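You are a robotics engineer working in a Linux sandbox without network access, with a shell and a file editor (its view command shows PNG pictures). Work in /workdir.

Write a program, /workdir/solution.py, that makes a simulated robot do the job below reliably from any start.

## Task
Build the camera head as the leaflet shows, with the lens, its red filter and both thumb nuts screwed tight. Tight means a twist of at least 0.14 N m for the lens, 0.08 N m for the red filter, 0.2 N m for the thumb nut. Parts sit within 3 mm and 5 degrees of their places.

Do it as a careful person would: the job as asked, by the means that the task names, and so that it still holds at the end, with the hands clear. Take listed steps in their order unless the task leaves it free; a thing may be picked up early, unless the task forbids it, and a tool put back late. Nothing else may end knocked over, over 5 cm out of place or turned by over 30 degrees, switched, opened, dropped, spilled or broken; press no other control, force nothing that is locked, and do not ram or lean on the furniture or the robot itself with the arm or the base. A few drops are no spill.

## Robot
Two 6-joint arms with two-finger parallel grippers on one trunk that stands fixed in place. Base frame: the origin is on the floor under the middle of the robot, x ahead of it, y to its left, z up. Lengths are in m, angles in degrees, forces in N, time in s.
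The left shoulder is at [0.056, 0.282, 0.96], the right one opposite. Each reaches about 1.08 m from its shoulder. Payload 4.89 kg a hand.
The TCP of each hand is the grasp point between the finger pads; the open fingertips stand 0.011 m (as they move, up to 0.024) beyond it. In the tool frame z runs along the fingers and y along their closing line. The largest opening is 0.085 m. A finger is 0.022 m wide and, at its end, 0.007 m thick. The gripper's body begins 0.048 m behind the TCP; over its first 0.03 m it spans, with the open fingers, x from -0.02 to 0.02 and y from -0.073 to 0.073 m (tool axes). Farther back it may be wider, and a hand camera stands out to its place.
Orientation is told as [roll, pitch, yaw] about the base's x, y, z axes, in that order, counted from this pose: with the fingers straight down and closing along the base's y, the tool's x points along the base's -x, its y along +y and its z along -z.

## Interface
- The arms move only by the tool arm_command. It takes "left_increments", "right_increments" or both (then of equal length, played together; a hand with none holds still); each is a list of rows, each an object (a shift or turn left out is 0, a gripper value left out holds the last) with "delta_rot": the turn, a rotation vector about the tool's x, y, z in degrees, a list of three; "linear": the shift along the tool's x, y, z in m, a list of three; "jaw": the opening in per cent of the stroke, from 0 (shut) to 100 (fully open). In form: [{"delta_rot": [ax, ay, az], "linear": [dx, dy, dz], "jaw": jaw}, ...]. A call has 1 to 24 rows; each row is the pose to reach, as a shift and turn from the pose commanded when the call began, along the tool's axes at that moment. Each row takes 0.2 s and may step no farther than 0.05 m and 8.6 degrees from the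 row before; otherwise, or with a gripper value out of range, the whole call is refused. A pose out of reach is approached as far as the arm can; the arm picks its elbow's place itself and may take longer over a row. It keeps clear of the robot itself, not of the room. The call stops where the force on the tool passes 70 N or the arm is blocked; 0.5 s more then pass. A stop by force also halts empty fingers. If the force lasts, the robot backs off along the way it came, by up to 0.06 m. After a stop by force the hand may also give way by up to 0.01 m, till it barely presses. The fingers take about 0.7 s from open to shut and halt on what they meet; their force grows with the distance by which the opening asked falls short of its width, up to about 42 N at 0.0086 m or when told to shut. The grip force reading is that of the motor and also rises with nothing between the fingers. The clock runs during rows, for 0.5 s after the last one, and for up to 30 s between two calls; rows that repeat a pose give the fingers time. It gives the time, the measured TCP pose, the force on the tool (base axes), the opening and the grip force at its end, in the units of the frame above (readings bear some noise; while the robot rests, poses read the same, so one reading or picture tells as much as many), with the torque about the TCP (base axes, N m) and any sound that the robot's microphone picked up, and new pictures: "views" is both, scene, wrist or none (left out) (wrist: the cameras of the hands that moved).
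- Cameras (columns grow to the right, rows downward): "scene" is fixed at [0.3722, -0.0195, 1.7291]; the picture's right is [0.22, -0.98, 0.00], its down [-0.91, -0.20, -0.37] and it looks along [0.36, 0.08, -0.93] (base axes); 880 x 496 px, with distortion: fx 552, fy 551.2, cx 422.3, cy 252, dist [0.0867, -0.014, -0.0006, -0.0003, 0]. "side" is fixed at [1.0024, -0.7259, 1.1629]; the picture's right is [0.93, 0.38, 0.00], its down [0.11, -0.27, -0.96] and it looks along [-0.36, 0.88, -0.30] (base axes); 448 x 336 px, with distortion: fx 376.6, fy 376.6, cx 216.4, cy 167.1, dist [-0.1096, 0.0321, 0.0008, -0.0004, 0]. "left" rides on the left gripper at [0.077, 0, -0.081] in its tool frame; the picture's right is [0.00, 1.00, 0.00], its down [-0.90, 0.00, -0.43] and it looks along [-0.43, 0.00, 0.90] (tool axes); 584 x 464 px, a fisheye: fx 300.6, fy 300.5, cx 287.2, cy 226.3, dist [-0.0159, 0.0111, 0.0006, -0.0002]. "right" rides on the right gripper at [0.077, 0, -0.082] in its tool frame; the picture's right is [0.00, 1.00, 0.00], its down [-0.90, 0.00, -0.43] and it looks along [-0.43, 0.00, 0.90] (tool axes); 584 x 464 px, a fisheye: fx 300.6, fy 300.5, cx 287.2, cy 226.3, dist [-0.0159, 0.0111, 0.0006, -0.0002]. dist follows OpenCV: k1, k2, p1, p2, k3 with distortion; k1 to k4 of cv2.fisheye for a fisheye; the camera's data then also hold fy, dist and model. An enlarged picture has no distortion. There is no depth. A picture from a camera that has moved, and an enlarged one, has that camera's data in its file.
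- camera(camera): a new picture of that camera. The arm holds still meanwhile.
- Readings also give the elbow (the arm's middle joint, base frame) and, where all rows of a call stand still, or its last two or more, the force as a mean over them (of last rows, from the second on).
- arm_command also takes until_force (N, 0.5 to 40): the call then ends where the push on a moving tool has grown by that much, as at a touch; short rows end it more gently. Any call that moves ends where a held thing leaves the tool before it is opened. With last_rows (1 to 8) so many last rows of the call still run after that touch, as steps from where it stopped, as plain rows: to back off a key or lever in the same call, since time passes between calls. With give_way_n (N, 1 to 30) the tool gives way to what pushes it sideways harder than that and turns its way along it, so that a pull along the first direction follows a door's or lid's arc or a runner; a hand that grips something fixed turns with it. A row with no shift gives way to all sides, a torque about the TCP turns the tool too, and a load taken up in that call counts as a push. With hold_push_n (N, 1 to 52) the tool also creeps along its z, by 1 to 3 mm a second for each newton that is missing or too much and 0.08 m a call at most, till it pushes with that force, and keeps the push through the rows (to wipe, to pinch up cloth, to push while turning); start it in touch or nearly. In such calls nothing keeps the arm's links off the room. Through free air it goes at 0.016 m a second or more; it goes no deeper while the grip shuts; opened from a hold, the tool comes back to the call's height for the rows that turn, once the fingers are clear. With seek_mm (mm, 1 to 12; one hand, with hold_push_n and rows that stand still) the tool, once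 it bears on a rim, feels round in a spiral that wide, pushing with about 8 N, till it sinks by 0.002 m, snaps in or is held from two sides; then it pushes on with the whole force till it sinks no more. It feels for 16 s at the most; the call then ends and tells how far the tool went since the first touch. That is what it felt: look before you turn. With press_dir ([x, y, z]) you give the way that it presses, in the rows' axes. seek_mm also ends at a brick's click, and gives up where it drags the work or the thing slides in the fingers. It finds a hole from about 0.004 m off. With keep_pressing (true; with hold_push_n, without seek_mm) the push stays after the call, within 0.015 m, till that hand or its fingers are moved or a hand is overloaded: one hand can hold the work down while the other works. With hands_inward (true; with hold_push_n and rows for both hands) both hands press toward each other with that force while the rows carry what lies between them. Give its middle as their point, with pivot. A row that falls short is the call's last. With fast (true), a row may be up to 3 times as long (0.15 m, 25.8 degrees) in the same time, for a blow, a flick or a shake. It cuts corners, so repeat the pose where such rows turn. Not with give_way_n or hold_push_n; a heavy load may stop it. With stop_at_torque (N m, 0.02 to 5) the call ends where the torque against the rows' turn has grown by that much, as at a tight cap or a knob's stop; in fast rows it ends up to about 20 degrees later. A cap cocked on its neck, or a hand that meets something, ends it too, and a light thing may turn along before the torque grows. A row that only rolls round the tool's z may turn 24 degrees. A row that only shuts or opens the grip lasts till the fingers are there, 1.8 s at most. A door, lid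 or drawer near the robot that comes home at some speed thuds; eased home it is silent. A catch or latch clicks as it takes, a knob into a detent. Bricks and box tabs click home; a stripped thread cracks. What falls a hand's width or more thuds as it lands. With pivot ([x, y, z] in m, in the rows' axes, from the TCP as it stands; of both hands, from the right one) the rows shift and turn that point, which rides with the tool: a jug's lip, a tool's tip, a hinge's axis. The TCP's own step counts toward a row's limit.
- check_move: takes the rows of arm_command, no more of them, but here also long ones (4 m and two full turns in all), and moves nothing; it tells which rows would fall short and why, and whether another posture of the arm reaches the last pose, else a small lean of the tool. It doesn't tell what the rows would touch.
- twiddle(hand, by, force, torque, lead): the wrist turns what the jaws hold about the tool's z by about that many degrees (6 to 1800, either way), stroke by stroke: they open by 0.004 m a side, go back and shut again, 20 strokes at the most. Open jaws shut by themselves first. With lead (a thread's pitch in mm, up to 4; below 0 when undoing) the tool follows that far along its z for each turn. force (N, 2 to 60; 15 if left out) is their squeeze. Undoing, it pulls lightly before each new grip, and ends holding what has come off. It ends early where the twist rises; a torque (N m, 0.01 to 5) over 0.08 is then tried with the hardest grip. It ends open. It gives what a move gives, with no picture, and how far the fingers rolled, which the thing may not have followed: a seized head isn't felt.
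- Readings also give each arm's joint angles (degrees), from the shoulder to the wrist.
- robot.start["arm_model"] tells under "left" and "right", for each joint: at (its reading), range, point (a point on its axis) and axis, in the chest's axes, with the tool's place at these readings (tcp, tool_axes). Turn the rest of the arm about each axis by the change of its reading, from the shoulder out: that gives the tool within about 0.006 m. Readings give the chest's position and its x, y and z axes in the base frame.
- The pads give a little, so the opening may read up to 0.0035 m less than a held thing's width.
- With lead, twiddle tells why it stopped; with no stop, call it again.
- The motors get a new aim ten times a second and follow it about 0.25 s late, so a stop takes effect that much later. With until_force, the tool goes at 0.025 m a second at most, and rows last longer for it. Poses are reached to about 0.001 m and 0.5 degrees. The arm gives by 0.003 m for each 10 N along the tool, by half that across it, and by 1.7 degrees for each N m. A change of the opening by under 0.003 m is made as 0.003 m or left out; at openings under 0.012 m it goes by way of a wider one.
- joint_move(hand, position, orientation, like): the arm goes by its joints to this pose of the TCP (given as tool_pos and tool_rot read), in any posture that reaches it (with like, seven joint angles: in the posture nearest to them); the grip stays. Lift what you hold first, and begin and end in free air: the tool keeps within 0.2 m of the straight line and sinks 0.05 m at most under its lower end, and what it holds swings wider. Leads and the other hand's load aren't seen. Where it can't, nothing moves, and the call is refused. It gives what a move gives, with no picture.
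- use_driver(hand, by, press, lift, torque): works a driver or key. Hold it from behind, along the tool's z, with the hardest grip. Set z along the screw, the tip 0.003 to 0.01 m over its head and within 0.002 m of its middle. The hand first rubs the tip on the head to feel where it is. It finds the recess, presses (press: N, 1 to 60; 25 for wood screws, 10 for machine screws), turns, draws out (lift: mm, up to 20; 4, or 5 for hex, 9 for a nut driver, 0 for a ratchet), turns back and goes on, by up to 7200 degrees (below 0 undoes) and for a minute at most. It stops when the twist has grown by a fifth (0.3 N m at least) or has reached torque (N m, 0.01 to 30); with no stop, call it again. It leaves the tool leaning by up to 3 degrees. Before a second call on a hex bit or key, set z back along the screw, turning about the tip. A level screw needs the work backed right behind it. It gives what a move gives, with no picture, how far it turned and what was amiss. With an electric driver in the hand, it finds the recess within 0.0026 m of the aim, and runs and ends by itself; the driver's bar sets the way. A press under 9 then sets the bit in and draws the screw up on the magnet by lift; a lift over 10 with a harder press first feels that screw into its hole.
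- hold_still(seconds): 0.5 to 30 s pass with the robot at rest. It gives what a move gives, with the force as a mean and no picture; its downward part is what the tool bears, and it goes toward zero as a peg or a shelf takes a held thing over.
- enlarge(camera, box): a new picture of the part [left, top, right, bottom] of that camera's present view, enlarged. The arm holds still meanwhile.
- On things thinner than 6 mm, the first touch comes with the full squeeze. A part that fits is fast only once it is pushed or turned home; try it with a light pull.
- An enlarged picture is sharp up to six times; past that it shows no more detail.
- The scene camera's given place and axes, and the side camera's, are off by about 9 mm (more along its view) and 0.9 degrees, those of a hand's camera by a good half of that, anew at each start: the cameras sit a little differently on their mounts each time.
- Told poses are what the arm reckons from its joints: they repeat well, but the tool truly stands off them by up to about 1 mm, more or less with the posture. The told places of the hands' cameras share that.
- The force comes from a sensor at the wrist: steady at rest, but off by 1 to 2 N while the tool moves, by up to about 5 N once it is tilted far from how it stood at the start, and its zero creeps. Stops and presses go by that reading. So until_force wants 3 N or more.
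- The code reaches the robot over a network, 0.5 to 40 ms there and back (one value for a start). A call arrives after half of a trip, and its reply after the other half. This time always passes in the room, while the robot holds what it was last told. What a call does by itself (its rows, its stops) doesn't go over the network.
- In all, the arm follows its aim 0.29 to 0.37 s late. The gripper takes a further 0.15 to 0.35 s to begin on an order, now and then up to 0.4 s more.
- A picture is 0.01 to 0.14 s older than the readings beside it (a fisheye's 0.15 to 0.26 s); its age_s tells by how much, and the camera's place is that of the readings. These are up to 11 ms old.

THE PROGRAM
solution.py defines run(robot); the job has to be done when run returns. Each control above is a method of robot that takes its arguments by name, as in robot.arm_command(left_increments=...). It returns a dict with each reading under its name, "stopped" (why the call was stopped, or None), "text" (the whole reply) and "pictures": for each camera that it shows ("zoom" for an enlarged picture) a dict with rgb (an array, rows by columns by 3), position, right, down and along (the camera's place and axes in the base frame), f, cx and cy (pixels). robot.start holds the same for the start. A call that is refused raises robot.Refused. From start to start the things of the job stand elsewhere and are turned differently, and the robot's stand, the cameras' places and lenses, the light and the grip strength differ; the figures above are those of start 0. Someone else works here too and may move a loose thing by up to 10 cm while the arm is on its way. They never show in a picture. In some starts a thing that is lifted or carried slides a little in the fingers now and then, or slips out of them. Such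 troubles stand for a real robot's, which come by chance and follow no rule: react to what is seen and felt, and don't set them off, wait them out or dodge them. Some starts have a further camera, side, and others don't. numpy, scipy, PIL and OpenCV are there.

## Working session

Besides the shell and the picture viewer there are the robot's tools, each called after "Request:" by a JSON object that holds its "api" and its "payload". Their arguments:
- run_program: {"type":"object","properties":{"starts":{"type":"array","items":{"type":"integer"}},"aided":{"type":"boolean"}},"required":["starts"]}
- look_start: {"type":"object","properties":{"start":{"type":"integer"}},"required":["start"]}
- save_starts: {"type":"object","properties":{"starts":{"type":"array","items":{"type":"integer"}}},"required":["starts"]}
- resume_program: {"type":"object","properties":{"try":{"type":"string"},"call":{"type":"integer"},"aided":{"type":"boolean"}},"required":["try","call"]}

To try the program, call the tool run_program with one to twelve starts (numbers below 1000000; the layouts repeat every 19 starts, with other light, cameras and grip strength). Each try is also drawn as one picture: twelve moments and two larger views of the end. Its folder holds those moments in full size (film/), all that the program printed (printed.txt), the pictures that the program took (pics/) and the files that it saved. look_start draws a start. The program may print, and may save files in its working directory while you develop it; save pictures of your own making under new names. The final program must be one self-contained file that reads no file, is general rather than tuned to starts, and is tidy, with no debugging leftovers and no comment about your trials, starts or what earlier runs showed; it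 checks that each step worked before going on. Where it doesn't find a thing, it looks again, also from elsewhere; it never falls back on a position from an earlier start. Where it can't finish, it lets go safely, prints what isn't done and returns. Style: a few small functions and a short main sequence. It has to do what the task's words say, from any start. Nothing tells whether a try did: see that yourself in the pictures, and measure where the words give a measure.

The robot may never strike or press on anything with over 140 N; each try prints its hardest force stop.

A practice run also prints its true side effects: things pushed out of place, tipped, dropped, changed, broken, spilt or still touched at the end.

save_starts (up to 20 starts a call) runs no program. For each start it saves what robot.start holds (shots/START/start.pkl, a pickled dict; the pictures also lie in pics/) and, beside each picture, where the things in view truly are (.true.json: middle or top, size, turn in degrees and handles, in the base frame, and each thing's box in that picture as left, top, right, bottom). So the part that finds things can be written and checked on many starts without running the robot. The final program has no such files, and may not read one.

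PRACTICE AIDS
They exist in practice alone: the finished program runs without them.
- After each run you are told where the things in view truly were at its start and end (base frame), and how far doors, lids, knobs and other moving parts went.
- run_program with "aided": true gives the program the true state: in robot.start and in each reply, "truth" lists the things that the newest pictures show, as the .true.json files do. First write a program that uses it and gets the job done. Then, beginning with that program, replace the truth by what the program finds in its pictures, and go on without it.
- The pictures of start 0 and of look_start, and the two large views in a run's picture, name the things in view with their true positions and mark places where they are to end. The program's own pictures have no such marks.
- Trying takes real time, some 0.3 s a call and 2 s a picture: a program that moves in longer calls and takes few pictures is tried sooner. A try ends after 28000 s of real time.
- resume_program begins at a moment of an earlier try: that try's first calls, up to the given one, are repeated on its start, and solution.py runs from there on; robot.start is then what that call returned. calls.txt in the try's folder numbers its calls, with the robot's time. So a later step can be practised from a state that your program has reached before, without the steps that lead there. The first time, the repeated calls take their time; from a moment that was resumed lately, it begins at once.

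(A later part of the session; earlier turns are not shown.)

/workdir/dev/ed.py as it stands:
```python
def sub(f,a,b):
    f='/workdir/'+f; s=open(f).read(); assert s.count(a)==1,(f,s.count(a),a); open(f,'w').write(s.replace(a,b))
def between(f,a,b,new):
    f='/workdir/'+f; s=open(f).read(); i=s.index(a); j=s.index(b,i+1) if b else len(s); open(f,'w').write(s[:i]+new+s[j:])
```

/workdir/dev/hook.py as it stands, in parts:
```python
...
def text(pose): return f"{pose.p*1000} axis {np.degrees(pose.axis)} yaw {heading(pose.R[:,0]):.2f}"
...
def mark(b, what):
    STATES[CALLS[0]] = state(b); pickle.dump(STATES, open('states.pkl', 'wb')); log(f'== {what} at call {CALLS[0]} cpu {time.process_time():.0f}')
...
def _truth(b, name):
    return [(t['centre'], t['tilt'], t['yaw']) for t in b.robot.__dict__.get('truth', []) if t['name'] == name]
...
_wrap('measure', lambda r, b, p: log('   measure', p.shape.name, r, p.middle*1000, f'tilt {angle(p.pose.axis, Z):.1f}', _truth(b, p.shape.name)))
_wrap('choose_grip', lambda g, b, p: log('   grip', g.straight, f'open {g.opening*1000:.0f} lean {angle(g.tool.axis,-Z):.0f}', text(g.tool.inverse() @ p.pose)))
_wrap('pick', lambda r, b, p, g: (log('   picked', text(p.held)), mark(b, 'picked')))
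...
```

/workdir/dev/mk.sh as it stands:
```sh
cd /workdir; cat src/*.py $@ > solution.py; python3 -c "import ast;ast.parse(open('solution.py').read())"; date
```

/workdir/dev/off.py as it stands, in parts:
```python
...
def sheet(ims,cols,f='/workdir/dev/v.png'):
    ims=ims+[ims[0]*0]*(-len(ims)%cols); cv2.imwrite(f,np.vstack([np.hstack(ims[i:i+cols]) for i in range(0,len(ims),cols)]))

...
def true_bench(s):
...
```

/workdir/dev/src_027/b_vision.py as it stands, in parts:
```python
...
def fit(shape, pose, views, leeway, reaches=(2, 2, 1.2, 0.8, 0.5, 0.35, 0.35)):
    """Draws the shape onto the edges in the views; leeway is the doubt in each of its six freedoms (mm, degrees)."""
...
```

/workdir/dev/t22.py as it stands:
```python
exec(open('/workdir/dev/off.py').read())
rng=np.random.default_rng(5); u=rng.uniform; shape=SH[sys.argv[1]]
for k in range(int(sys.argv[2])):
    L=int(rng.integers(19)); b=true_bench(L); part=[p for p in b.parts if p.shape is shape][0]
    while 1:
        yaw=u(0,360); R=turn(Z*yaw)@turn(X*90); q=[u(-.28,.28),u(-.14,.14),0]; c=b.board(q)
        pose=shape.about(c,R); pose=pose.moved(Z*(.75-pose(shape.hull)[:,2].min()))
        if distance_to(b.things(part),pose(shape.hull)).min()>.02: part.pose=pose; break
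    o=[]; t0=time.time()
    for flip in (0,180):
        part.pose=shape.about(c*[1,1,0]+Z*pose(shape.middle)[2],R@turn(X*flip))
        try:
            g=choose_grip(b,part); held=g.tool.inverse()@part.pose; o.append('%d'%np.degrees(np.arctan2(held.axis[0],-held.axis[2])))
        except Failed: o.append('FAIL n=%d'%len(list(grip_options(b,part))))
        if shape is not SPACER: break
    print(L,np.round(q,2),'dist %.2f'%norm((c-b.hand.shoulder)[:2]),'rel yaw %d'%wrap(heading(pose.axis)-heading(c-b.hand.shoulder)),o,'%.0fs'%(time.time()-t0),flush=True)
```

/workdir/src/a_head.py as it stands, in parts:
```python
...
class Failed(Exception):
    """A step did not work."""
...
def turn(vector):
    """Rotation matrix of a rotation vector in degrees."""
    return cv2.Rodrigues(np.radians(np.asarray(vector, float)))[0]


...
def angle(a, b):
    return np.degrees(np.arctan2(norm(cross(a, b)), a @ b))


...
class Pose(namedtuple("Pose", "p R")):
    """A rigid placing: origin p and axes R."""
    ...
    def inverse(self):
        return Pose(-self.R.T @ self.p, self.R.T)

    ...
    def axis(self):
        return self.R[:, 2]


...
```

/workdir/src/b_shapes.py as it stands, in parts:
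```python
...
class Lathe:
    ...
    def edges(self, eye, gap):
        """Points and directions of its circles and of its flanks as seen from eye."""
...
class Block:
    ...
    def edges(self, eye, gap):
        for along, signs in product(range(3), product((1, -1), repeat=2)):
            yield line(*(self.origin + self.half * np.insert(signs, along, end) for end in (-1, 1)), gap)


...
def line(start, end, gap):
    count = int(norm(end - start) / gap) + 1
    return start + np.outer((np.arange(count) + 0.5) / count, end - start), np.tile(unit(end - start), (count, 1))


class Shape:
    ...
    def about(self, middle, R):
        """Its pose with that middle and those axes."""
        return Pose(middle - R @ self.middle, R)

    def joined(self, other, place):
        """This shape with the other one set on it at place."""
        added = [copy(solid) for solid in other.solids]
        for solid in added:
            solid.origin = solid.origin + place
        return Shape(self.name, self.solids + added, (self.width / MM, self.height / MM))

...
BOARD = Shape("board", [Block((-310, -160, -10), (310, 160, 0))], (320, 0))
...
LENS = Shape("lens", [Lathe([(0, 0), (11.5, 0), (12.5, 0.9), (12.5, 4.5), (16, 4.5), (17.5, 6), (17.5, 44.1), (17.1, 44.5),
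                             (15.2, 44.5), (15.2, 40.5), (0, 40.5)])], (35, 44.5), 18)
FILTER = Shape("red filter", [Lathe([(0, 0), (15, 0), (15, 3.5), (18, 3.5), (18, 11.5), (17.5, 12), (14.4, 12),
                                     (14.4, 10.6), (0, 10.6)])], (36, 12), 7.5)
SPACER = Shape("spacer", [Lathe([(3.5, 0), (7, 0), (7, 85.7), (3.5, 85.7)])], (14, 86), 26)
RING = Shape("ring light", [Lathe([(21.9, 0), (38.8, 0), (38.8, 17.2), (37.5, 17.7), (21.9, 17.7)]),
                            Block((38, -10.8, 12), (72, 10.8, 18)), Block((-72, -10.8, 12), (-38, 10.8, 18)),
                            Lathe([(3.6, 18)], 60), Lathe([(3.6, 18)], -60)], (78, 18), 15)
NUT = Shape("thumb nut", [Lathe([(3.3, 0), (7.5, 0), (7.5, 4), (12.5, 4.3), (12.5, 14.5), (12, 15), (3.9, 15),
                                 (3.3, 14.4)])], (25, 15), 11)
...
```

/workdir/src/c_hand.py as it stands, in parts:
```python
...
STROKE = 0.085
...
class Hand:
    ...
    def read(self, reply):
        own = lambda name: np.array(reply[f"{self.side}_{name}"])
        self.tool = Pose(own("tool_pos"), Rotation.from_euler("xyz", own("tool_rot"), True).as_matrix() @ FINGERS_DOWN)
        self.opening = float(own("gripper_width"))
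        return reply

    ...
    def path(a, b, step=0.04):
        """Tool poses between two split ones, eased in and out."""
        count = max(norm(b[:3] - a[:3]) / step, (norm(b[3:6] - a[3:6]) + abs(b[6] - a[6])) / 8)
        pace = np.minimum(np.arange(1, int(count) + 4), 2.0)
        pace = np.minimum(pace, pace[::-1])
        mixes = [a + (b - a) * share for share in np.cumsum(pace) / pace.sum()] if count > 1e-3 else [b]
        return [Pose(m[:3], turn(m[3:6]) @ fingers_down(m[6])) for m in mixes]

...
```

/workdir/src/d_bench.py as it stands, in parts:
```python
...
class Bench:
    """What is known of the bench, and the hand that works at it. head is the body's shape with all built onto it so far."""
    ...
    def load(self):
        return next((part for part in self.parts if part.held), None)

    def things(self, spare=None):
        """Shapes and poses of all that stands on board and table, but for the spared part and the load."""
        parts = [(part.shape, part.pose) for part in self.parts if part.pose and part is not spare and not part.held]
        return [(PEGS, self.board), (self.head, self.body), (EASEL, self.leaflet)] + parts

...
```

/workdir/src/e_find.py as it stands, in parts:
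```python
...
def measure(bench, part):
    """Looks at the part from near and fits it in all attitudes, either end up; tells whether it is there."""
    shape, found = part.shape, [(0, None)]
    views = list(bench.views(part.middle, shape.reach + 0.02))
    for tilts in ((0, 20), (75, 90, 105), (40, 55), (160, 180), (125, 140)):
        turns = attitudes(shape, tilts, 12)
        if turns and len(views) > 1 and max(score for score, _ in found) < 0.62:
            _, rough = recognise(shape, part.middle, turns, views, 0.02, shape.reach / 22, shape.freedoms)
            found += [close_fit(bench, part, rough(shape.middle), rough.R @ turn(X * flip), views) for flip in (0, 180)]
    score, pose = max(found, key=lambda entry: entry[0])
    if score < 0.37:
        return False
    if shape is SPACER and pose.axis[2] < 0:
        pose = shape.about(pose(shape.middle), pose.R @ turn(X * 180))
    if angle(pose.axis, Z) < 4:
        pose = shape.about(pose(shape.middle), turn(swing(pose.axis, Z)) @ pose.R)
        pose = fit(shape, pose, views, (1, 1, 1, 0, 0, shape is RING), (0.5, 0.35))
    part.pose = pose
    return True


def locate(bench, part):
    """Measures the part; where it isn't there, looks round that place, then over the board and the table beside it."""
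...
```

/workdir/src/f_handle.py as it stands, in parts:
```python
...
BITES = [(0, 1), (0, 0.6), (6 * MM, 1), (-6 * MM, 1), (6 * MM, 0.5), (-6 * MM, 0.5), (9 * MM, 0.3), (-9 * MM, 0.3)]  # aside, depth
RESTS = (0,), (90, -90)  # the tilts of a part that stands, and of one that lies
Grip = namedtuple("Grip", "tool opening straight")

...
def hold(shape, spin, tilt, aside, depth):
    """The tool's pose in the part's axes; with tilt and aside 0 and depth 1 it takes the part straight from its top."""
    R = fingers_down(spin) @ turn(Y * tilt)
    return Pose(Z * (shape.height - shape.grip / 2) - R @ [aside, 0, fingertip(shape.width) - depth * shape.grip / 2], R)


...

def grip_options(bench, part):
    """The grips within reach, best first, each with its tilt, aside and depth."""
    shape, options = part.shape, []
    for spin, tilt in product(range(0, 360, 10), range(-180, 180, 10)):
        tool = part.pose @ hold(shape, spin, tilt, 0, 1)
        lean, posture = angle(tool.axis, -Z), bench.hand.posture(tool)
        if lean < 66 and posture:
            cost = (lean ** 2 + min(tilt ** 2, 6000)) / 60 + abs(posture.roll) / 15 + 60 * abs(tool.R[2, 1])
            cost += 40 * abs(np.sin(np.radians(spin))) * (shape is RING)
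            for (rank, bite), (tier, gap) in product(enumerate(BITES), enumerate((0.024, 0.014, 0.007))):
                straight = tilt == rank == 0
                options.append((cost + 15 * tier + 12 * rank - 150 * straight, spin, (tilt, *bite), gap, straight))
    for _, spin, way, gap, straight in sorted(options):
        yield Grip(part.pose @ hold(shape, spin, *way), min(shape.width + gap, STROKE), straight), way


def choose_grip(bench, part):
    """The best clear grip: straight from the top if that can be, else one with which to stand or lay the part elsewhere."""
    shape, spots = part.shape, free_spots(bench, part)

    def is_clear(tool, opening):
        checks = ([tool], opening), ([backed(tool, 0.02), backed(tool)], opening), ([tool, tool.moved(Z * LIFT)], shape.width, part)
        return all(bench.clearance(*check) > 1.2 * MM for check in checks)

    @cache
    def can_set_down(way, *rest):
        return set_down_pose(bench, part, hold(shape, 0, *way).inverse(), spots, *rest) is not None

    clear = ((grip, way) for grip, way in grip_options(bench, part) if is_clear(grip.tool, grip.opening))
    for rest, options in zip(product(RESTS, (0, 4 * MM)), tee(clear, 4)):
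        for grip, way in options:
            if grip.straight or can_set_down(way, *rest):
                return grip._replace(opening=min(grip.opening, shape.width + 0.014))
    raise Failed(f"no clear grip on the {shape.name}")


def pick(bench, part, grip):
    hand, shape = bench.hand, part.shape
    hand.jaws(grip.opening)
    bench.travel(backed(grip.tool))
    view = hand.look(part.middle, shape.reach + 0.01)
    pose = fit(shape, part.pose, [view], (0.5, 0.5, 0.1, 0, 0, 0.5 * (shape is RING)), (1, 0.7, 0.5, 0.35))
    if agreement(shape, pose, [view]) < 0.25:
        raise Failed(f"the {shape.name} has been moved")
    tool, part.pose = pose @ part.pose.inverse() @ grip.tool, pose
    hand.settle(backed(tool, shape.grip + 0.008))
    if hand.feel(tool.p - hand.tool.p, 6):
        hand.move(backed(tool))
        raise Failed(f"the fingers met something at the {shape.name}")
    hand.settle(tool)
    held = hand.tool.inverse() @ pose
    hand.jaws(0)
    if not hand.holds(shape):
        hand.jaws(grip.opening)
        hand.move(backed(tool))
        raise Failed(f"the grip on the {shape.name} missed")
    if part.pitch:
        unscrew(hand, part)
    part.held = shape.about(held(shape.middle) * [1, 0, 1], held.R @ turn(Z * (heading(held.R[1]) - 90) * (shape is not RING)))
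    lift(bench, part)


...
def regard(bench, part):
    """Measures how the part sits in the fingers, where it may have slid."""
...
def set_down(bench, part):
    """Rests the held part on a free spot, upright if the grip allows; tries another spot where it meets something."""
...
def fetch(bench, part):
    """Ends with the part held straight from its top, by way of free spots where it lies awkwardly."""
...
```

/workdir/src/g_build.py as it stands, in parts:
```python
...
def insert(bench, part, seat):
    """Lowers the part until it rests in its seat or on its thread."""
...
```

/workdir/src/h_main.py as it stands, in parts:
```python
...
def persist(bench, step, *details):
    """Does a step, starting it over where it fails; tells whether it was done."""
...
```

```bash
cd /workdir; python3 - <<'E'
import sys; sys.path.insert(0,'dev')
from ed import *
sub('src/b_shapes.py','''    def joined(self''','''    def flipped(self, pose):
        """The pose turned end for end."""
        return self.about(pose(self.middle), pose.R @ turn(X * 180))

    def joined(self''')
sub('src/e_find.py','pose = shape.about(pose(shape.middle), pose.R @ turn(X * 180))','pose = shape.flipped(pose)')
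sub('src/f_handle.py','"tool opening straight"','"pose tool opening straight"')
between('src/f_handle.py','def grip_options','def choose_grip','''def grip_options(bench, part):
    """The grips within reach, best first, each with its tilt, aside and depth. Either end of a lying spacer may be its top."""
    shape, options = part.shape, []
    poses = [part.pose] + [shape.flipped(part.pose)] * bool(shape is SPACER and part.pose.axis[2] < 0.7)
    for pose, spin, tilt in product(poses, range(0, 360, 10), range(-180, 180, 10)):
        tool = pose @ hold(shape, spin, tilt, 0, 1)
        lean, posture = angle(tool.axis, -Z), bench.hand.posture(tool)
        if lean < 66 and posture:
            cost = (lean ** 2 + min(tilt ** 2, 6000)) / 60 + abs(posture.roll) / 15 + 60 * abs(tool.R[2, 1])
            cost += 40 * abs(np.sin(np.radians(spin))) * (shape is RING)
            for (rank, bite), (tier, gap) in product(enumerate(BITES), enumerate((0.024, 0.014, 0.007))):
                straight = tilt == rank == 0
                options.append((cost + 15 * tier + 12 * rank - 150 * straight, spin, (tilt, *bite), gap, straight, pose))
    for _, spin, way, gap, straight, pose in sorted(options, key=lambda option: option[:4]):
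        yield Grip(pose, pose @ hold(shape, spin, *way), min(shape.width + gap, STROKE), straight), way


''')
sub('src/f_handle.py','fit(shape, part.pose, [view], (0.5','fit(shape, grip.pose, [view], (0.5')
sub('src/f_handle.py','pose @ part.pose.inverse() @ grip.tool','pose @ grip.pose.inverse() @ grip.tool')
for f in ('t10','t17','t20','t22'):
    s=open(f'dev/{f}.py').read().replace('held=g.tool.inverse()@part.pose','held=g.tool.inverse()@g.pose'); open(f'dev/{f}.py','w').write(s)
s=open('dev/t22.py').read().replace('for flip in (0,180)','for flip in (0,)').replace("q=[u(-.28,.28),u(-.14,.14),0]","q=[u(-.3,-.1),u(0,.15),0]").replace('.min()>.02','.min()>.003').replace('default_rng(5)','default_rng(int(sys.argv[3]))'); open('dev/t22.py','w').write(s)
sub('dev/hook.py','text(g.tool.inverse() @ p.pose)','text(g.tool.inverse() @ g.pose)')
E
(python3 dev/t22.py spacer 25 1 > /tmp/a.txt & python3 dev/t22.py spacer 25 2 > /tmp/b.txt; wait); cat /tmp/a.txt /tmp/b.txt
```

```text
8 [-0.27  0.14  0.  ] dist 0.80 rel yaw -162 ['70'] 4s
9 [-0.19  0.    0.  ] dist 0.77 rel yaw 8 ['49'] 1s
16 [-0.21  0.02  0.  ] dist 0.71 rel yaw -24 ['50'] 1s
14 [-0.26  0.04  0.  ] dist 0.86 rel yaw 3 ['59'] 1s
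0 [-0.2   0.15  0.  ] dist 0.95 rel yaw -39 ['FAIL n=5448'] 12s
14 [-0.16  0.08  0.  ] dist 0.89 rel yaw -148 ['70'] 1s
17 [-0.18  0.12  0.  ] dist 0.82 rel yaw -96 ['59'] 2s
5 [-0.21  0.01  0.  ] dist 0.76 rel yaw 55 ['49'] 1s
8 [-0.18  0.04  0.  ] dist 0.69 rel yaw 168 ['50'] 1s
12 [-0.2   0.08  0.  ] dist 0.77 rel yaw 165 ['50'] 1s
18 [-0.14  0.1   0.  ] dist 0.89 rel yaw -79 ['FAIL n=6816'] 18s
14 [-0.26  0.12  0.  ] dist 0.94 rel yaw 142 ['40'] 1s
6 [-0.13  0.13  0.  ] dist 0.54 rel yaw -78 ['50'] 2s
3 [-0.21  0.04  0.  ] dist 0.70 rel yaw -174 ['50'] 1s
17 [-0.16  0.13  0.  ] dist 0.83 rel yaw 95 ['50'] 1s
0 [-0.26  0.1   0.  ] dist 0.90 rel yaw -42 ['39'] 1s
16 [-0.27  0.07  0.  ] dist 0.76 rel yaw -151 ['50'] 1s
15 [-0.22  0.09  0.  ] dist 0.74 rel yaw 179 ['50'] 1s
16 [-0.12  0.12  0.  ] dist 0.83 rel yaw 114 ['70'] 2s
0 [-0.17  0.04  0.  ] dist 0.83 rel yaw -179 ['50'] 1s
12 [-0.13  0.01  0.  ] dist 0.71 rel yaw -55 ['50'] 1s
14 [-0.27  0.06  0.  ] dist 0.88 rel yaw 155 ['50'] 1s
14 [-0.26  0.06  0.  ] dist 0.88 rel yaw 107 ['40'] 1s
6 [-0.25  0.06  0.  ] dist 0.53 rel yaw -120 ['50'] 2s
11 [-0.22  0.11  0.  ] dist 0.76 rel yaw 86 ['59'] 2s
15 [-0.15  0.03  0.  ] dist 0.68 rel yaw 78 ['59'] 2s
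4 [-0.25  0.1   0.  ] dist 0.84 rel yaw -121 ['FAIL n=8448'] 12s
5 [-0.21  0.1   0.  ] dist 0.85 rel yaw -80 ['59'] 1s
10 [-0.17  0.15  0.  ] dist 0.89 rel yaw 11 ['50'] 1s
16 [-0.26  0.05  0.  ] dist 0.74 rel yaw 2 ['49'] 1s
12 [-0.12  0.12  0.  ] dist 0.82 rel yaw 52 ['70'] 2s
18 [-0.21  0.1   0.  ] dist 0.89 rel yaw -164 ['50'] 1s
6 [-0.28  0.03  0.  ] dist 0.52 rel yaw -88 ['50'] 1s
8 [-0.2   0.09  0.  ] dist 0.74 rel yaw 7 ['50'] 1s
16 [-0.21  0.13  0.  ] dist 0.83 rel yaw 175 ['FAIL n=6096'] 14s
8 [-0.2  0.1  0. ] dist 0.75 rel yaw 159 ['50'] 1s
11 [-0.2   0.03  0.  ] dist 0.68 rel yaw -17 ['49'] 1s
4 [-0.16  0.07  0.  ] dist 0.81 rel yaw -121 ['70'] 2s
1 [-0.18  0.11  0.  ] dist 0.75 rel yaw -148 ['59'] 1s
14 [-0.27  0.03  0.  ] dist 0.85 rel yaw -71 ['50'] 1s
7 [-0.28  0.    0.  ] dist 0.73 rel yaw 75 ['49'] 1s
16 [-0.2   0.14  0.  ] dist 0.83 rel yaw 89 ['40'] 1s
15 [-0.19  0.09  0.  ] dist 0.75 rel yaw 130 ['FAIL n=10488'] 21s
3 [-0.25  0.1   0.  ] dist 0.76 rel yaw -146 ['70'] 2s
9 [-0.29  0.04  0.  ] dist 0.83 rel yaw 53 ['-70'] 0s
9 [-0.3   0.04  0.  ] dist 0.83 rel yaw 136 ['50'] 1s
17 [-0.29  0.06  0.  ] dist 0.78 rel yaw -32 ['40'] 1s
18 [-0.3   0.02  0.  ] dist 0.82 rel yaw 44 ['-70'] 0s
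6 [-0.21  0.05  0.  ] dist 0.50 rel yaw -44 ['49'] 1s
4 [-0.12  0.14  0.  ] dist 0.88 rel yaw -29 ['50'] 1s
```

```bash
cd /workdir; python3 - <<'E'
s=open('dev/t22.py').read()
s=s.replace("        except Failed: o.append(","""        except Failed:
            pickle.dump((L,tuple(part.pose)),open('/tmp/fail_%s_%d.pkl'%(sys.argv[3],k),'wb'))
            o.append(""")
open('dev/t22.py','w').write(s)
E
rm -f /tmp/fail_*; (python3 dev/t22.py spacer 45 1 > /tmp/a.txt & python3 dev/t22.py spacer 45 2 > /tmp/b.txt; wait); cat /tmp/a.txt /tmp/b.txt | grep FAIL
cat > dev/t23.py <<'E'
exec(open('/workdir/dev/off.py').read())
ims=[]
for f in sorted(glob.glob('/tmp/fail_*')):
    L,p=pickle.load(open(f,'rb')); b=true_bench(L); part=[p for p in b.parts if p.shape is SPACER][0]; part.pose=Pose(*p)
    im=np.full((400,400,3),255,np.uint8); inv=b.board.inverse(); px=lambda P:np.int32((inv(P)[...,:2]*[1,-1]+[.38,.3])*900)
    for sh,po in b.things()+[(BOARD,b.board)]:
        for q in px(po(np.vstack([pp for s in sh.solids for pp,_ in s.edges(Z,.003)]))): cv2.circle(im,tuple(map(int,q)),0,(0,0,255) if po is part.pose else (0,0,0),-1)
    cv2.line(im,tuple(map(int,px(part.middle))),tuple(map(int,px(b.hand.shoulder))),(0,200,0),1)
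    try: g=choose_grip(b,part); h=g.tool.inverse()@g.pose; r='ok %d %s'%(np.degrees(np.arctan2(h.axis[0],-h.axis[2])),(h.p*1000).round())
    except Failed: r='FAIL'
    cv2.putText(im,f'{L} {r}',(5,20),0,.6,(255,0,0),1); ims.append(im); print(L,r)
sheet(ims,4)
E
python3 dev/t23.py
```

```text
0 [-0.2   0.15  0.  ] dist 0.95 rel yaw -39 ['FAIL n=5448'] 11s
18 [-0.14  0.1   0.  ] dist 0.89 rel yaw -79 ['FAIL n=6816'] 18s
1 [-0.14  0.04  0.  ] dist 0.68 rel yaw 40 ['FAIL n=12600'] 20s
17 [-0.27  0.14  0.  ] dist 0.86 rel yaw 45 ['FAIL n=7968'] 26s
7 [-0.17  0.1   0.  ] dist 0.82 rel yaw -143 ['FAIL n=9048'] 23s
16 [-0.18  0.12  0.  ] dist 0.82 rel yaw 173 ['FAIL n=6240'] 13s
4 [-0.25  0.1   0.  ] dist 0.84 rel yaw -121 ['FAIL n=8448'] 11s
16 [-0.21  0.13  0.  ] dist 0.83 rel yaw 175 ['FAIL n=6096'] 14s
15 [-0.19  0.09  0.  ] dist 0.75 rel yaw 130 ['FAIL n=10488'] 22s
14 [-0.12  0.13  0.  ] dist 0.94 rel yaw 108 ['FAIL n=5568'] 6s
2 [-0.19  0.04  0.  ] dist 0.78 rel yaw -60 ['FAIL n=9840'] 14s
2 [-0.17  0.1   0.  ] dist 0.84 rel yaw 82 ['FAIL n=8400'] 20s
17 [-0.3   0.12  0.  ] dist 0.84 rel yaw -159 ['FAIL n=8112'] 42s
13 [-0.25  0.11  0.  ] dist 0.83 rel yaw -179 ['FAIL n=6576'] 10s
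18 FAIL
1 FAIL
17 FAIL
7 FAIL
0 FAIL
16 FAIL
4 FAIL
15 FAIL
14 FAIL
2 FAIL
2 FAIL
17 FAIL
13 FAIL
16 FAIL
```

View /workdir/dev/v.png

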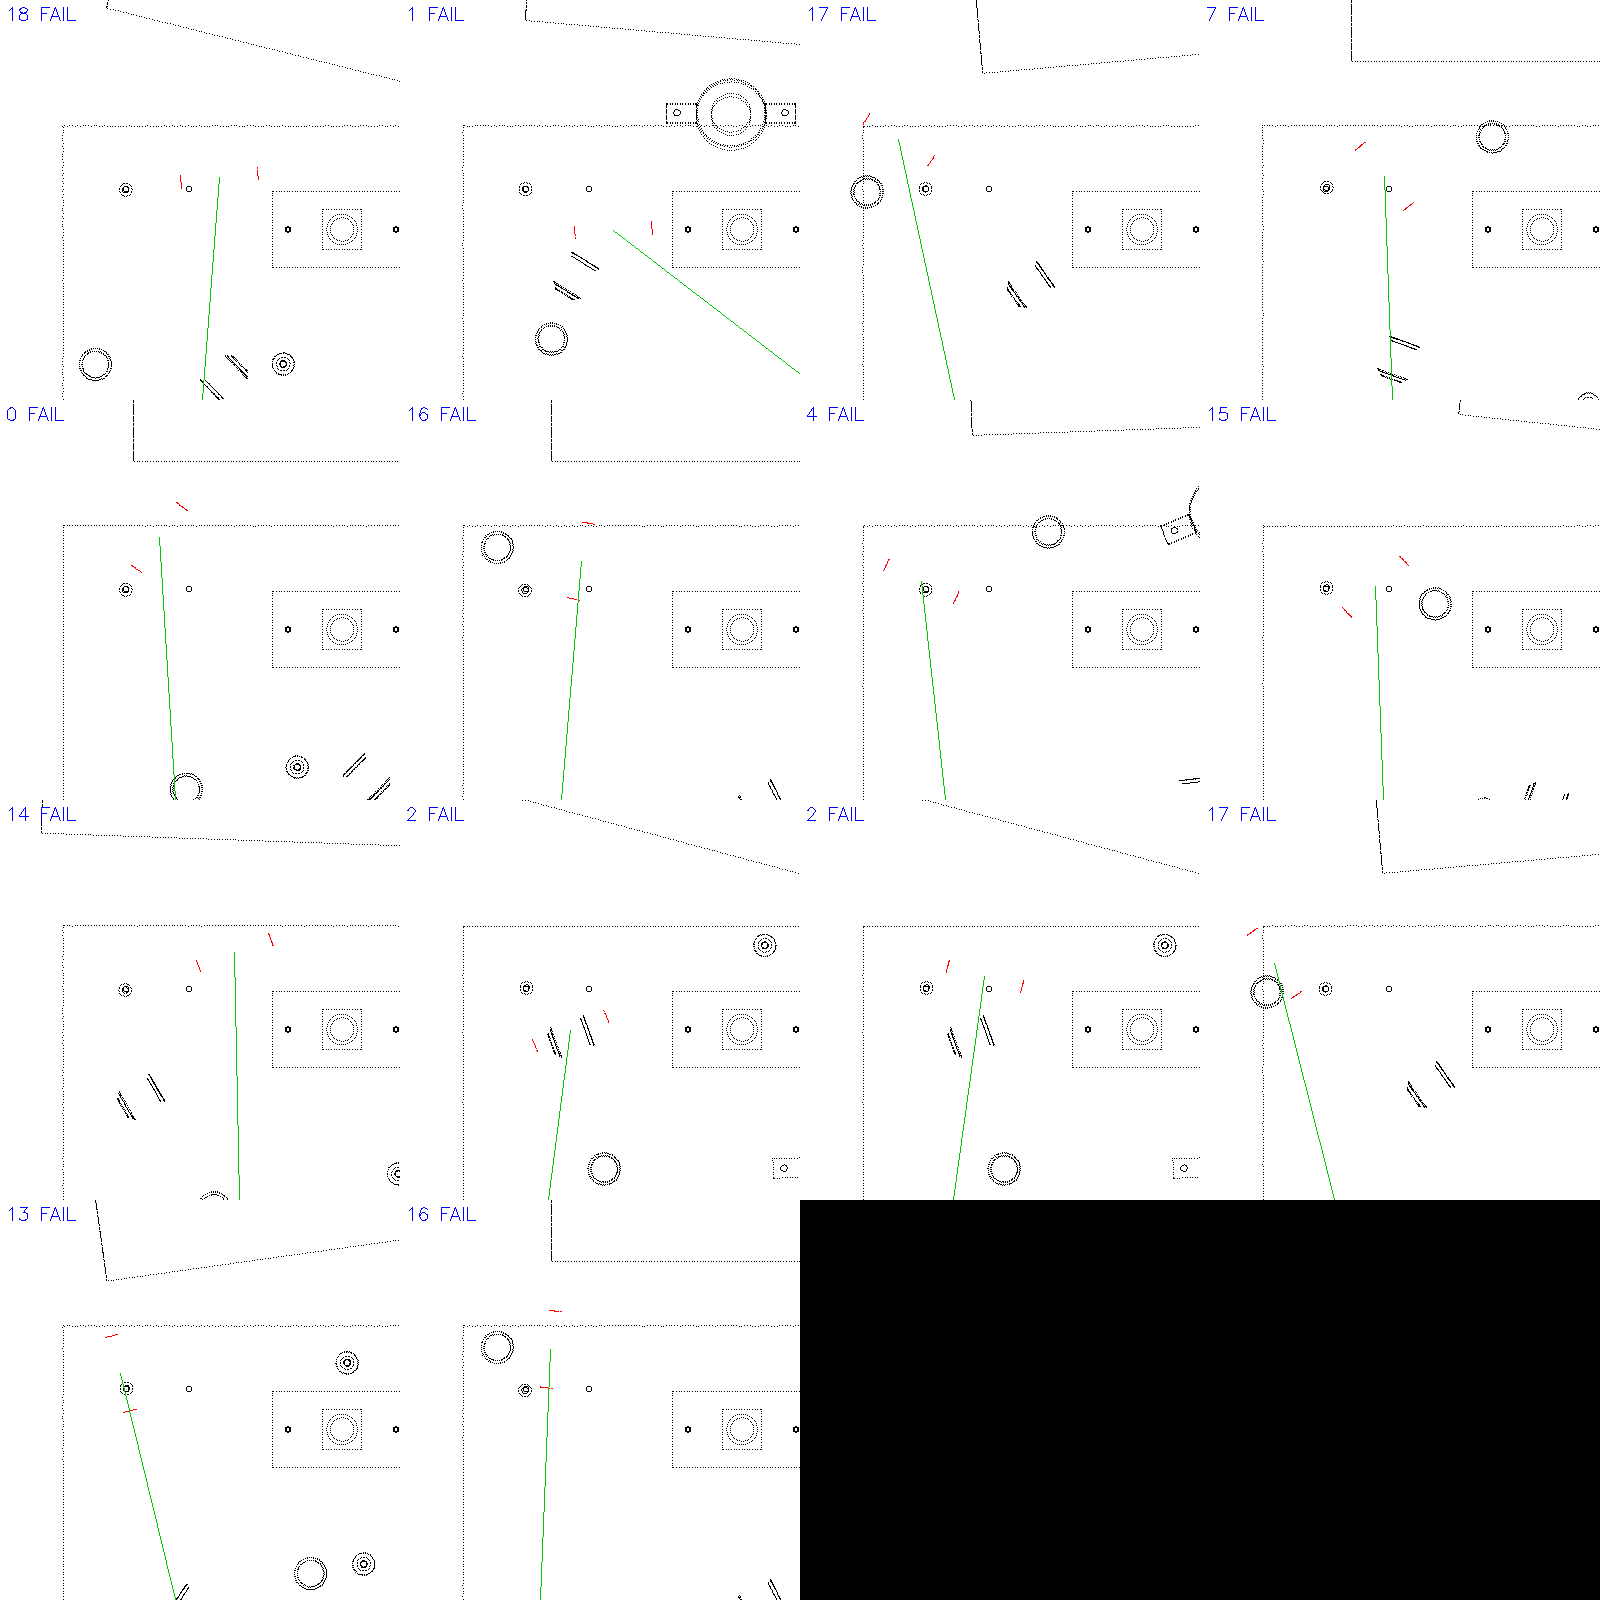

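```bash
cd /workdir; python3 - <<'E'
import sys; sys.path.insert(0,'dev')
from ed import *
sub('src/f_handle.py','''    raise Failed(f"no clear grip''','''    bench.parts.sort(key=lambda other: other is part)  # its twin may be in the way, so that one is tried next
    raise Failed(f"no clear grip''')
s=open('dev/t22.py').read()
s=s.replace("    while 1:","    b.parts=[p for p in b.parts if p.shape not in (LENS,FILTER)]\n    while 1:").replace("pose(shape.hull)).min()>.003","pose(np.linspace([0,0,0],[0,0,.086],20))).min()>.007")
s=s.replace("            o.append('FAIL n","""            b.parts=[p for p in b.parts if p.shape is not SPACER or p is part]
            try: choose_grip(b,part); os.remove('/tmp/fail_%s_%d.pkl'%(sys.argv[3],k)); o.append('TWIN'); continue
            except Failed: pass
            o.append('FAIL n""")
open('dev/t22.py','w').write(s)
E
rm -f /tmp/fail_*; (python3 dev/t22.py spacer 50 1 > /tmp/a.txt & python3 dev/t22.py spacer 50 2 > /tmp/b.txt; wait); cat /tmp/a.txt /tmp/b.txt | grep -E "FAIL|TWIN"; python3 dev/t10.py > /tmp/t10.txt; grep -c FAIL /tmp/t10.txt; cut -c1-330 /tmp/t10.txt | sed 's/ | spac[^|]*//g'
```

```text
7 [-0.2   0.15  0.  ] dist 0.86 rel yaw -34 ['TWIN'] 28s
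2 [-0.18  0.15  0.  ] dist 0.88 rel yaw -17 ['TWIN'] 26s
13 [-0.11  0.09  0.  ] dist 0.80 rel yaw 3 ['FAIL n=7680'] 36s
2 [-0.26  0.15  0.  ] dist 0.88 rel yaw -156 ['TWIN'] 26s
13 [-0.13  0.07  0.  ] dist 0.77 rel yaw 75 ['TWIN'] 14s
9 [-0.13  0.07  0.  ] dist 0.84 rel yaw 86 ['FAIL n=8448'] 30s
9 [-0.12  0.13  0.  ] dist 0.89 rel yaw 30 ['FAIL n=7320'] 25s
13 [-0.11  0.09  0.  ] dist 0.79 rel yaw 1 ['FAIL n=7608'] 31s
8 [-0.19  0.09  0.  ] dist 0.74 rel yaw 131 ['TWIN'] 20s
17 [-0.17  0.1   0.  ] dist 0.81 rel yaw 73 ['TWIN'] 24s
13 [-0.2   0.13  0.  ] dist 0.85 rel yaw -41 ['TWIN'] 17s
0
0 153s cpu 2 0/47 | 0/-85 | lens(89) [lean49 t40 r-45 g14 a0]>(5,-10)r4 r-19 c6.5 | filt(0) r30 c8.4| spac(0) r74 c8.4 | ligh(0) [lean29 t29 r6 g7 a6]>(-19,-7)r-4 r70 c24.7 | nut(0) r17 c5.4 | nut(0) r-15 c5.4
1 163s cpu 3 0/94 | 0/-35 | lens(89) [lean29 t59 r-115 g14 a0]>(11,-8)r12 r-10 c22.1 | filt(0) r-30 c8.4| spac(0) r84 c8.4 | ligh(11) [lean11 t0 r-66 g7 a0] r-60 c24.7 | nut(0) r54 c5.4 | nut(49) [lean40 t10 r37 g14 a0]>(3,-8)r3 r-75 c6.6
2 183s cpu 10 0/36 | 0/-96 | lens(89) [lean0 t90 r51 g14 a0]>(-25,-4)r31 [lean40 t50 r20 g14 a0]>(-6,-9)r0 r-29 c6.5 | filt(0) r-79 c8.4| spac(0) r73 c8.4 | ligh(0) r60 c24.7 | nut(0) [lean10 t10 r37 g14 a9]>(1,-9)r-4 r-3 c5.4 | nut(0) [lean29 t29 r1 g14 a6]>(-14,-7)r-7 r73 c8.4
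3 183s cpu 3 0/34 | 0/-97 | lens(89) [lean29 t59 r-138 g14 a0]>(-16,-9)r-3 r-21 c7.7 | filt(32) [lean13 t20 r-15 g14 a0]>(-18,-1)r-5 r-41 c8.4| spac(0) r72 c8.4 | ligh(0) r58 c24.7 | nut(0) [lean10 t10 r-3 g14 a0]>(-4,-9)r-4 r4 c5.4 | nut(0) r82 c6.6
4 158s cpu 3 0/45 | 0/-86 | lens(89) [lean39 t49 r-24 g14 a0]>(-2,-10)r5 r-30 c7.7 | filt(0) r29 c8.4| spac(0) r73 c8.4 | ligh(10) [lean12 t20 r14 g7 a0]>(-18,-11)r5 r69 c24.7 | nut(0) r65 c10.2 | nut(0) r33 c5.4
5 162s cpu 6 0/48 | 0/-83 | lens(89) [lean14 t80 r-8 g14 a0]>(-3,-12)r29 [lean50 t39 r16 g14 a0]>(-12,-10)r-4 r-7 c7.7 | filt(0) r-27 c8.4| spac(0) r76 c8.4 | ligh(0) r72 c24.7 | nut(0) r78 c8.4 | nut(0) r-3 c5.4
6 164s cpu 3 0/48 | 0/-75 | lens(89) [lean49 t40 r-61 g14 a0]>(13,-8)r92 r-73 c26.2 | filt(25) [lean25 t0 r-52 g14 a0] r36 c8.4| spac(0) r64 c8.4 | ligh(0) r76 c24.7 | nut(0) [lean10 t10 r2 g14 a0]>(-10,-8)r0 r58 c8.4 | nut(0) r4 c5.4
7 138s cpu 2 0/44 | 0/-86 | lens(89) [lean49 t40 r4 g14 a0]>(-6,-10)r6 r-30 c7.7 | filt(0) r-30 c8.4| spac(0) r73 c8.4 | ligh(0) r69 c24.7 | nut(0) r24 c5.4 | nut(0) r-26 c5.4
8 162s cpu 6 0/40 | 0/-90 | lens(89) [lean14 t100 r24 g14 a0]>(-15,-10)r47 [lean50 t39 r22 g14 a0]>(7,-10)r-6 r-5 c11.2 | filt(0) r54 c8.4| spac(0) r79 c8.4 | ligh(0) r64 c24.7 | nut(0) r80 c6.6 | nut(0) r-60 c5.4
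9 176s cpu 7 0/48 | 0/-82 | lens(107) [lean2 t110 r88 g14 a0]>(0,-12)r37 [lean50 t40 r17 g14 a0]>(7,-11)r0 r-17 c6.5 | filt(0) r82 c8.4| spac(0) r77 c8.4 | ligh(0) [lean10 t10 r7 g7 a0]>(-22,-7)r-4 r72 c24.7 | nut(0) r58 c8.4 | nut(0) r27 c5.4
10 144s cpu 2 0/57 | 0/-73 | lens(89) [lean49 t40 r13 g14 a0]>(0,-10)r-2 r-7 c6.5 | filt(0) r-77 c8.4| spac(0) r76 c8.4 | ligh(0) r82 c24.7 | nut(0) r-62 c5.4 | nut(0) r-73 c6.6
11 152s cpu 2 0/41 | 0/-89 | lens(89) [lean22 t70 r-25 g14 a0]>(-20,-11)r109 r35 c26.2 | filt(0) r-24 c8.4| spac(0) r70 c8.4 | ligh(0) r65 c24.7 | nut(0) r1 c5.4 | nut(0) r70 c10.2
12 142s cpu 2 0/42 | 0/-89 | lens(89) [lean39 t50 r52 g14 a0]>(-10,-11)r4 r-33 c7.7 | filt(0) r-73 c8.4| spac(0) r80 c8.4 | ligh(0) r66 c24.7 | nut(0) r52 c8.4 | nut(0) r-39 c5.4
13 160s cpu 3 0/51 | 0/-79 | lens(89) [lean49 t40 r-31 g14 a0]>(-14,-7)r-6 r-4 c7.7 | filt(0) r55 c8.4| spac(0) r80 c8.4 | ligh(0) r75 c24.7 | nut(0) [lean10 t10 r-52 g14 a0]>(-8,-10)r2 r11 c5.4 | nut(0) r70 c8.4
14 175s cpu 3 0/50 | 0/-82 | lens(89) [lean39 t50 r41 g14 a0]>(-4,-8)r-4 r-15 c6.5 | filt(0) r44 c8.4| spac(0) [lean10 t10 r0 g14 a0]>(-12,-10)r1 r77 c8.4 | ligh(13) [lean36 t50 r166 g7 a-6]>(-20,-10)r-30 r74 c24.7 | nut(0) r-29 c5.4 | nut(0) r-62 c5.4
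15 146s cpu 2 0/41 | 0/-89 | lens(89) [lean49 t39 r43 g14 a0]>(3,-10)r0 r-23 c6.5 | filt(0) r86 c8.4| spac(0) r70 c8.4 | ligh(0) r66 c24.7 | nut(0) r31 c5.4 | nut(0) r20 c5.4
16 158s cpu 2 0/37 | 0/-94 | lens(89) [lean49 t40 r11 g14 a0]>(-4,-10)r0 r-28 c6.5 | filt(0) r71 c8.4| spac(0) r75 c8.4 | ligh(0) [lean10 t10 r3 g7 a0]>(-18,-10)r-2 r61 c24.7 | nut(0) r27 c5.4 | nut(0) r55 c8.4
17 151s cpu 2 0/48 | 0/-82 | lens(89) [lean22 t70 r-145 g14 a0]>(-2,-10)r78 r42 c26.2 | filt(0) r-77 c8.4| spac(0) r77 c8.4 | ligh(0) r72 c24.7 | nut(0) r-31 c5.4 | nut(0) r77 c10.2
18 141s cpu 2 0/43 | 0/-88 | lens(89) [lean49 t39 r28 g14 a0]>(-16,-4)r32 r-72 c26.2 | filt(0) r-42 c8.4| spac(0) r81 c8.4 | ligh(0) r67 c24.7 | nut(0) r-46 c5.4 | nut(0) r-18 c5.4
```

```bash
cd /workdir; cat > dev/exp18.py <<'E'

def upset(b, part, goal):
    global RESTS, grip_options, can_retake
    keep = RESTS, grip_options, can_retake
    RESTS = ((180,), (90, -90)) if goal == 180 else ((90, -90),)
    grip_options = lambda b, p: (o for o in keep[1](b, p) if not o[0].straight)
    can_retake = lambda b, p, pose: pose.axis[2] < -0.9 or keep[2](b, p, pose)
    try:
        for _ in range(5):
            locate(b, part)
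            if abs(angle(part.pose.axis, Z) - goal) < 10: break
            pick(b, part, choose_grip(b, part)); set_down(b, part)
    finally: RESTS, grip_options, can_retake = keep
def right(b, part):
    fetch(b, part); regard(b, part); set_down(b, part); locate(b, part)
def run(robot):
    b = Bench(robot); persist(b, get_bearings)
    for shape, goal in ((NUT, 180), (FILTER, 180), (SPACER, 90)):
        part = next(p for p in b.parts if p.shape is shape)
        print(shape.name, 'upset', persist(b, upset, part, goal), angle(part.pose.axis, Z), _truth(b, shape.name)); mark(b, 'surveyed upset')
        print(shape.name, 'right', persist(b, right, part), angle(part.pose.axis, Z), _truth(b, shape.name)); mark(b, 'surveyed righted')
E
bash dev/mk.sh dev/hook.py dev/exp18.py
```

```text
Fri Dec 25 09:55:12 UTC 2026
```

Request:
{"api": "run_program", "payload": {"starts": [7,12,2], "aided": true}}

```text
start 7: the program ran to its end; ended at 1325 s after 501 calls; force stops 0; side effects: none; picture: runs/034_start7/film.png
truly, at the start (base frame, m): camera body middle [0.721, -0.023, 0.806], turned -48.0 degrees; ring light middle [0.89, -0.136, 0.759], turned 77.0 degrees; spacer middle [0.642, 0.134, 0.793], turned -48.0 degrees; spacer middle [0.595, 0.186, 0.793], turned -48.0 degrees; lens middle [0.505, -0.001, 0.768], turned -158.0 degrees; red filter middle [0.76, 0.087, 0.756], turned 8.0 degrees; thumb nut middle [0.611, -0.191, 0.757], turned -119.0 degrees; thumb nut middle [0.738, -0.218, 0.757], turned 177.0 degrees; camera kit board middle [0.687, -0.053, 0.754], turned -48.0 degrees
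truly, at the end (base frame, m): camera body middle [0.721, -0.023, 0.806], turned -48.0 degrees; ring light middle [0.89, -0.136, 0.759], turned 77.0 degrees; spacer middle [0.776, -0.319, 0.793], turned -78.0 degrees; spacer middle [0.595, 0.186, 0.793], turned -48.0 degrees; lens middle [0.506, -0.004, 0.768], turned -68.0 degrees; red filter middle [0.785, -0.15, 0.756], turned 60.0 degrees; thumb nut middle [0.611, -0.191, 0.757], turned -119.0 degrees; thumb nut middle [0.585, 0.045, 0.757], turned 78.0 degrees; camera kit board middle [0.687, -0.053, 0.754], turned -48.0 degrees
thumb nut upset True 90.138110627024 [([0.611, -0.191, 0.757], 0, -119.0), ([0.533, 0.106, 0.808], 90, -60.0)]
thumb nut right True 2.3900040518655223e-08 [([0.611, -0.191, 0.757], 0, -119.0), ([0.585, 0.045, 0.757], 0, 78.0)]
red filter upset True 178.7786292804208 [([0.776, -0.319, 0.756], 180, 9.0)]
right: no clear grip on the red filter
right: no clear grip on the red filter
red filter right True 4.937411842706634e-08 [([0.785, -0.15, 0.756], 0, 60.0)]
upset: no clear grip on the spacer
upset: no clear grip on the spacer
upset: no clear grip on the spacer
upset: no clear grip on the spacer
upset: no clear grip on the spacer
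upset: no clear grip on the spacer
upset: no clear grip on the spacer
upset: no clear grip on the spacer
spacer upset False 6.020874170821799e-07 [([0.642, 0.134, 0.793], 0, -48.0), ([0.595, 0.186, 0.793], 0, -48.0)]
spacer right True 8.006770101779929e-07 [([0.776, -0.319, 0.793], 0, -78.0), ([0.595, 0.186, 0.793], 0, -48.0)]

start 12: the program ran to its end; ended at 1574 s after 572 calls; force stops 0; side effects: none; picture: runs/034_start12/film.png
truly, at the start (base frame, m): camera body middle [0.71, -0.02, 0.806], turned -45.0 degrees; ring light middle [0.817, -0.326, 0.759], turned -131.0 degrees; spacer middle [0.62, 0.132, 0.793], turned -45.0 degrees; spacer middle [0.57, 0.181, 0.793], turned -45.0 degrees; lens middle [0.522, -0.005, 0.768], turned -16.0 degrees; red filter middle [0.596, -0.154, 0.756], turned -38.0 degrees; thumb nut middle [0.76, -0.168, 0.757], turned 90.0 degrees; thumb nut middle [0.724, -0.21, 0.757], turned -9.0 degrees; leaflet middle [0.851, 0.242, 0.873], turned -43.0 degrees; camera kit board middle [0.679, -0.052, 0.754], turned -45.0 degrees
truly, at the end (base frame, m): camera body middle [0.71, -0.02, 0.806], turned -45.0 degrees; ring light middle [0.817, -0.326, 0.759], turned -131.0 degrees; spacer middle [0.586, -0.004, 0.793], turned -45.0 degrees; spacer middle [0.57, 0.181, 0.793], turned -45.0 degrees; lens middle [0.523, -0.002, 0.768], turned 74.0 degrees; red filter middle [0.8, -0.215, 0.756], turned 113.0 degrees; thumb nut middle [0.87, -0.087, 0.757], turned -177.0 degrees; thumb nut middle [0.724, -0.21, 0.757], turned -9.0 degrees; camera kit board middle [0.679, -0.052, 0.754], turned -45.0 degrees; leaflet middle [0.851, 0.242, 0.873], turned -43.0 degrees
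upset: the thumb nut has been moved
thumb nut upset True 179.43562820616316 [([0.5, 0.109, 0.757], 180, 180.0), ([0.724, -0.21, 0.757], 0, -9.0)]
thumb nut right True 1.8385678374529766e-08 [([0.87, -0.087, 0.757], 0, -177.0), ([0.724, -0.21, 0.757], 0, -9.0)]
red filter upset True 177.52140873829333 [([0.885, -0.186, 0.756], 180, -120.0)]
right: no clear grip on the red filter
right: no clear grip on the red filter
right: no clear grip on the red filter
red filter right True 2.0457750745194325e-08 [([0.8, -0.215, 0.756], 0, 113.0)]
upset: no clear grip on the spacer
upset: no clear grip on the spacer
upset: no clear grip on the spacer
upset: no clear grip on the spacer
upset: no clear grip on the spacer
upset: no clear grip on the spacer
upset: no clear grip on the spacer
upset: no clear grip on the spacer
spacer upset False 3.3791729278402685e-07 [([0.62, 0.132, 0.793], 0, -45.0), ([0.57, 0.181, 0.793], 0, -45.0)]
spacer right True 5.431721138834655e-07 [([0.586, -0.004, 0.793], 0, -45.0), ([0.57, 0.181, 0.793], 0, -45.0)]

start 2: the program ran to its end; ended at 1456 s after 554 calls; force stops 0; side effects: none; picture: runs/034_start2/film.png
truly, at the start (base frame, m): camera body middle [0.801, -0.051, 0.806], turned -43.0 degrees; ring light middle [0.775, -0.235, 0.759], turned 139.0 degrees; spacer middle [0.708, 0.098, 0.793], turned -43.0 degrees; spacer middle [0.657, 0.146, 0.793], turned -43.0 degrees; lens middle [0.655, 0.073, 0.768], turned 157.0 degrees; red filter middle [0.583, -0.06, 0.756], turned 149.0 degrees; thumb nut middle [0.883, 0.0, 0.757], turned -168.0 degrees; thumb nut middle [1.043, -0.186, 0.757], turned 94.0 degrees; camera kit board middle [0.77, -0.084, 0.754], turned -43.0 degrees; leaflet middle [0.987, 0.183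, 0.873], turned -58.0 degrees
truly, at the end (base frame, m): camera body middle [0.801, -0.051, 0.806], turned -43.0 degrees; ring light middle [0.775, -0.235, 0.759], turned 139.0 degrees; spacer middle [0.593, -0.068, 0.793], turned -58.0 degrees; spacer middle [0.657, 0.146, 0.793], turned -43.0 degrees; lens middle [0.656, 0.075, 0.768], turned 67.0 degrees; red filter middle [0.586, 0.101, 0.756], turned 143.0 degrees; thumb nut middle [0.893, -0.186, 0.757], turned -45.0 degrees; thumb nut middle [1.043, -0.186, 0.757], turned 94.0 degrees; camera kit board middle [0.77, -0.084, 0.754], turned -43.0 degrees
thumb nut upset True 179.50771823187333 [([0.506, 0.014, 0.757], 180, 43.0), ([1.043, -0.186, 0.757], 0, 94.0)]
thumb nut right True 2.5754707924476062e-08 [([0.893, -0.186, 0.757], 0, -45.0), ([1.043, -0.186, 0.757], 0, 94.0)]
upset: the red filter has been moved
red filter upset True 89.86656522603708 [([0.717, 0.034, 0.813], 88, 135.0)]
red filter right True 3.020430411121348e-08 [([0.586, 0.101, 0.756], 0, 143.0)]
upset: no clear grip on the spacer
upset: no clear grip on the spacer
upset: no clear grip on the spacer
upset: no clear grip on the spacer
upset: no clear grip on the spacer
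upset: no clear grip on the spacer
upset: no clear grip on the spacer
upset: no clear grip on the spacer
spacer upset False 2.3060071382309194e-07 [([0.708, 0.098, 0.793], 0, -43.0), ([0.657, 0.146, 0.793], 0, -43.0)]
spacer right True 3.2012717630499123e-07 [([0.593, -0.068, 0.793], 0, -58.0), ([0.657, 0.146, 0.793], 0, -43.0)]
```

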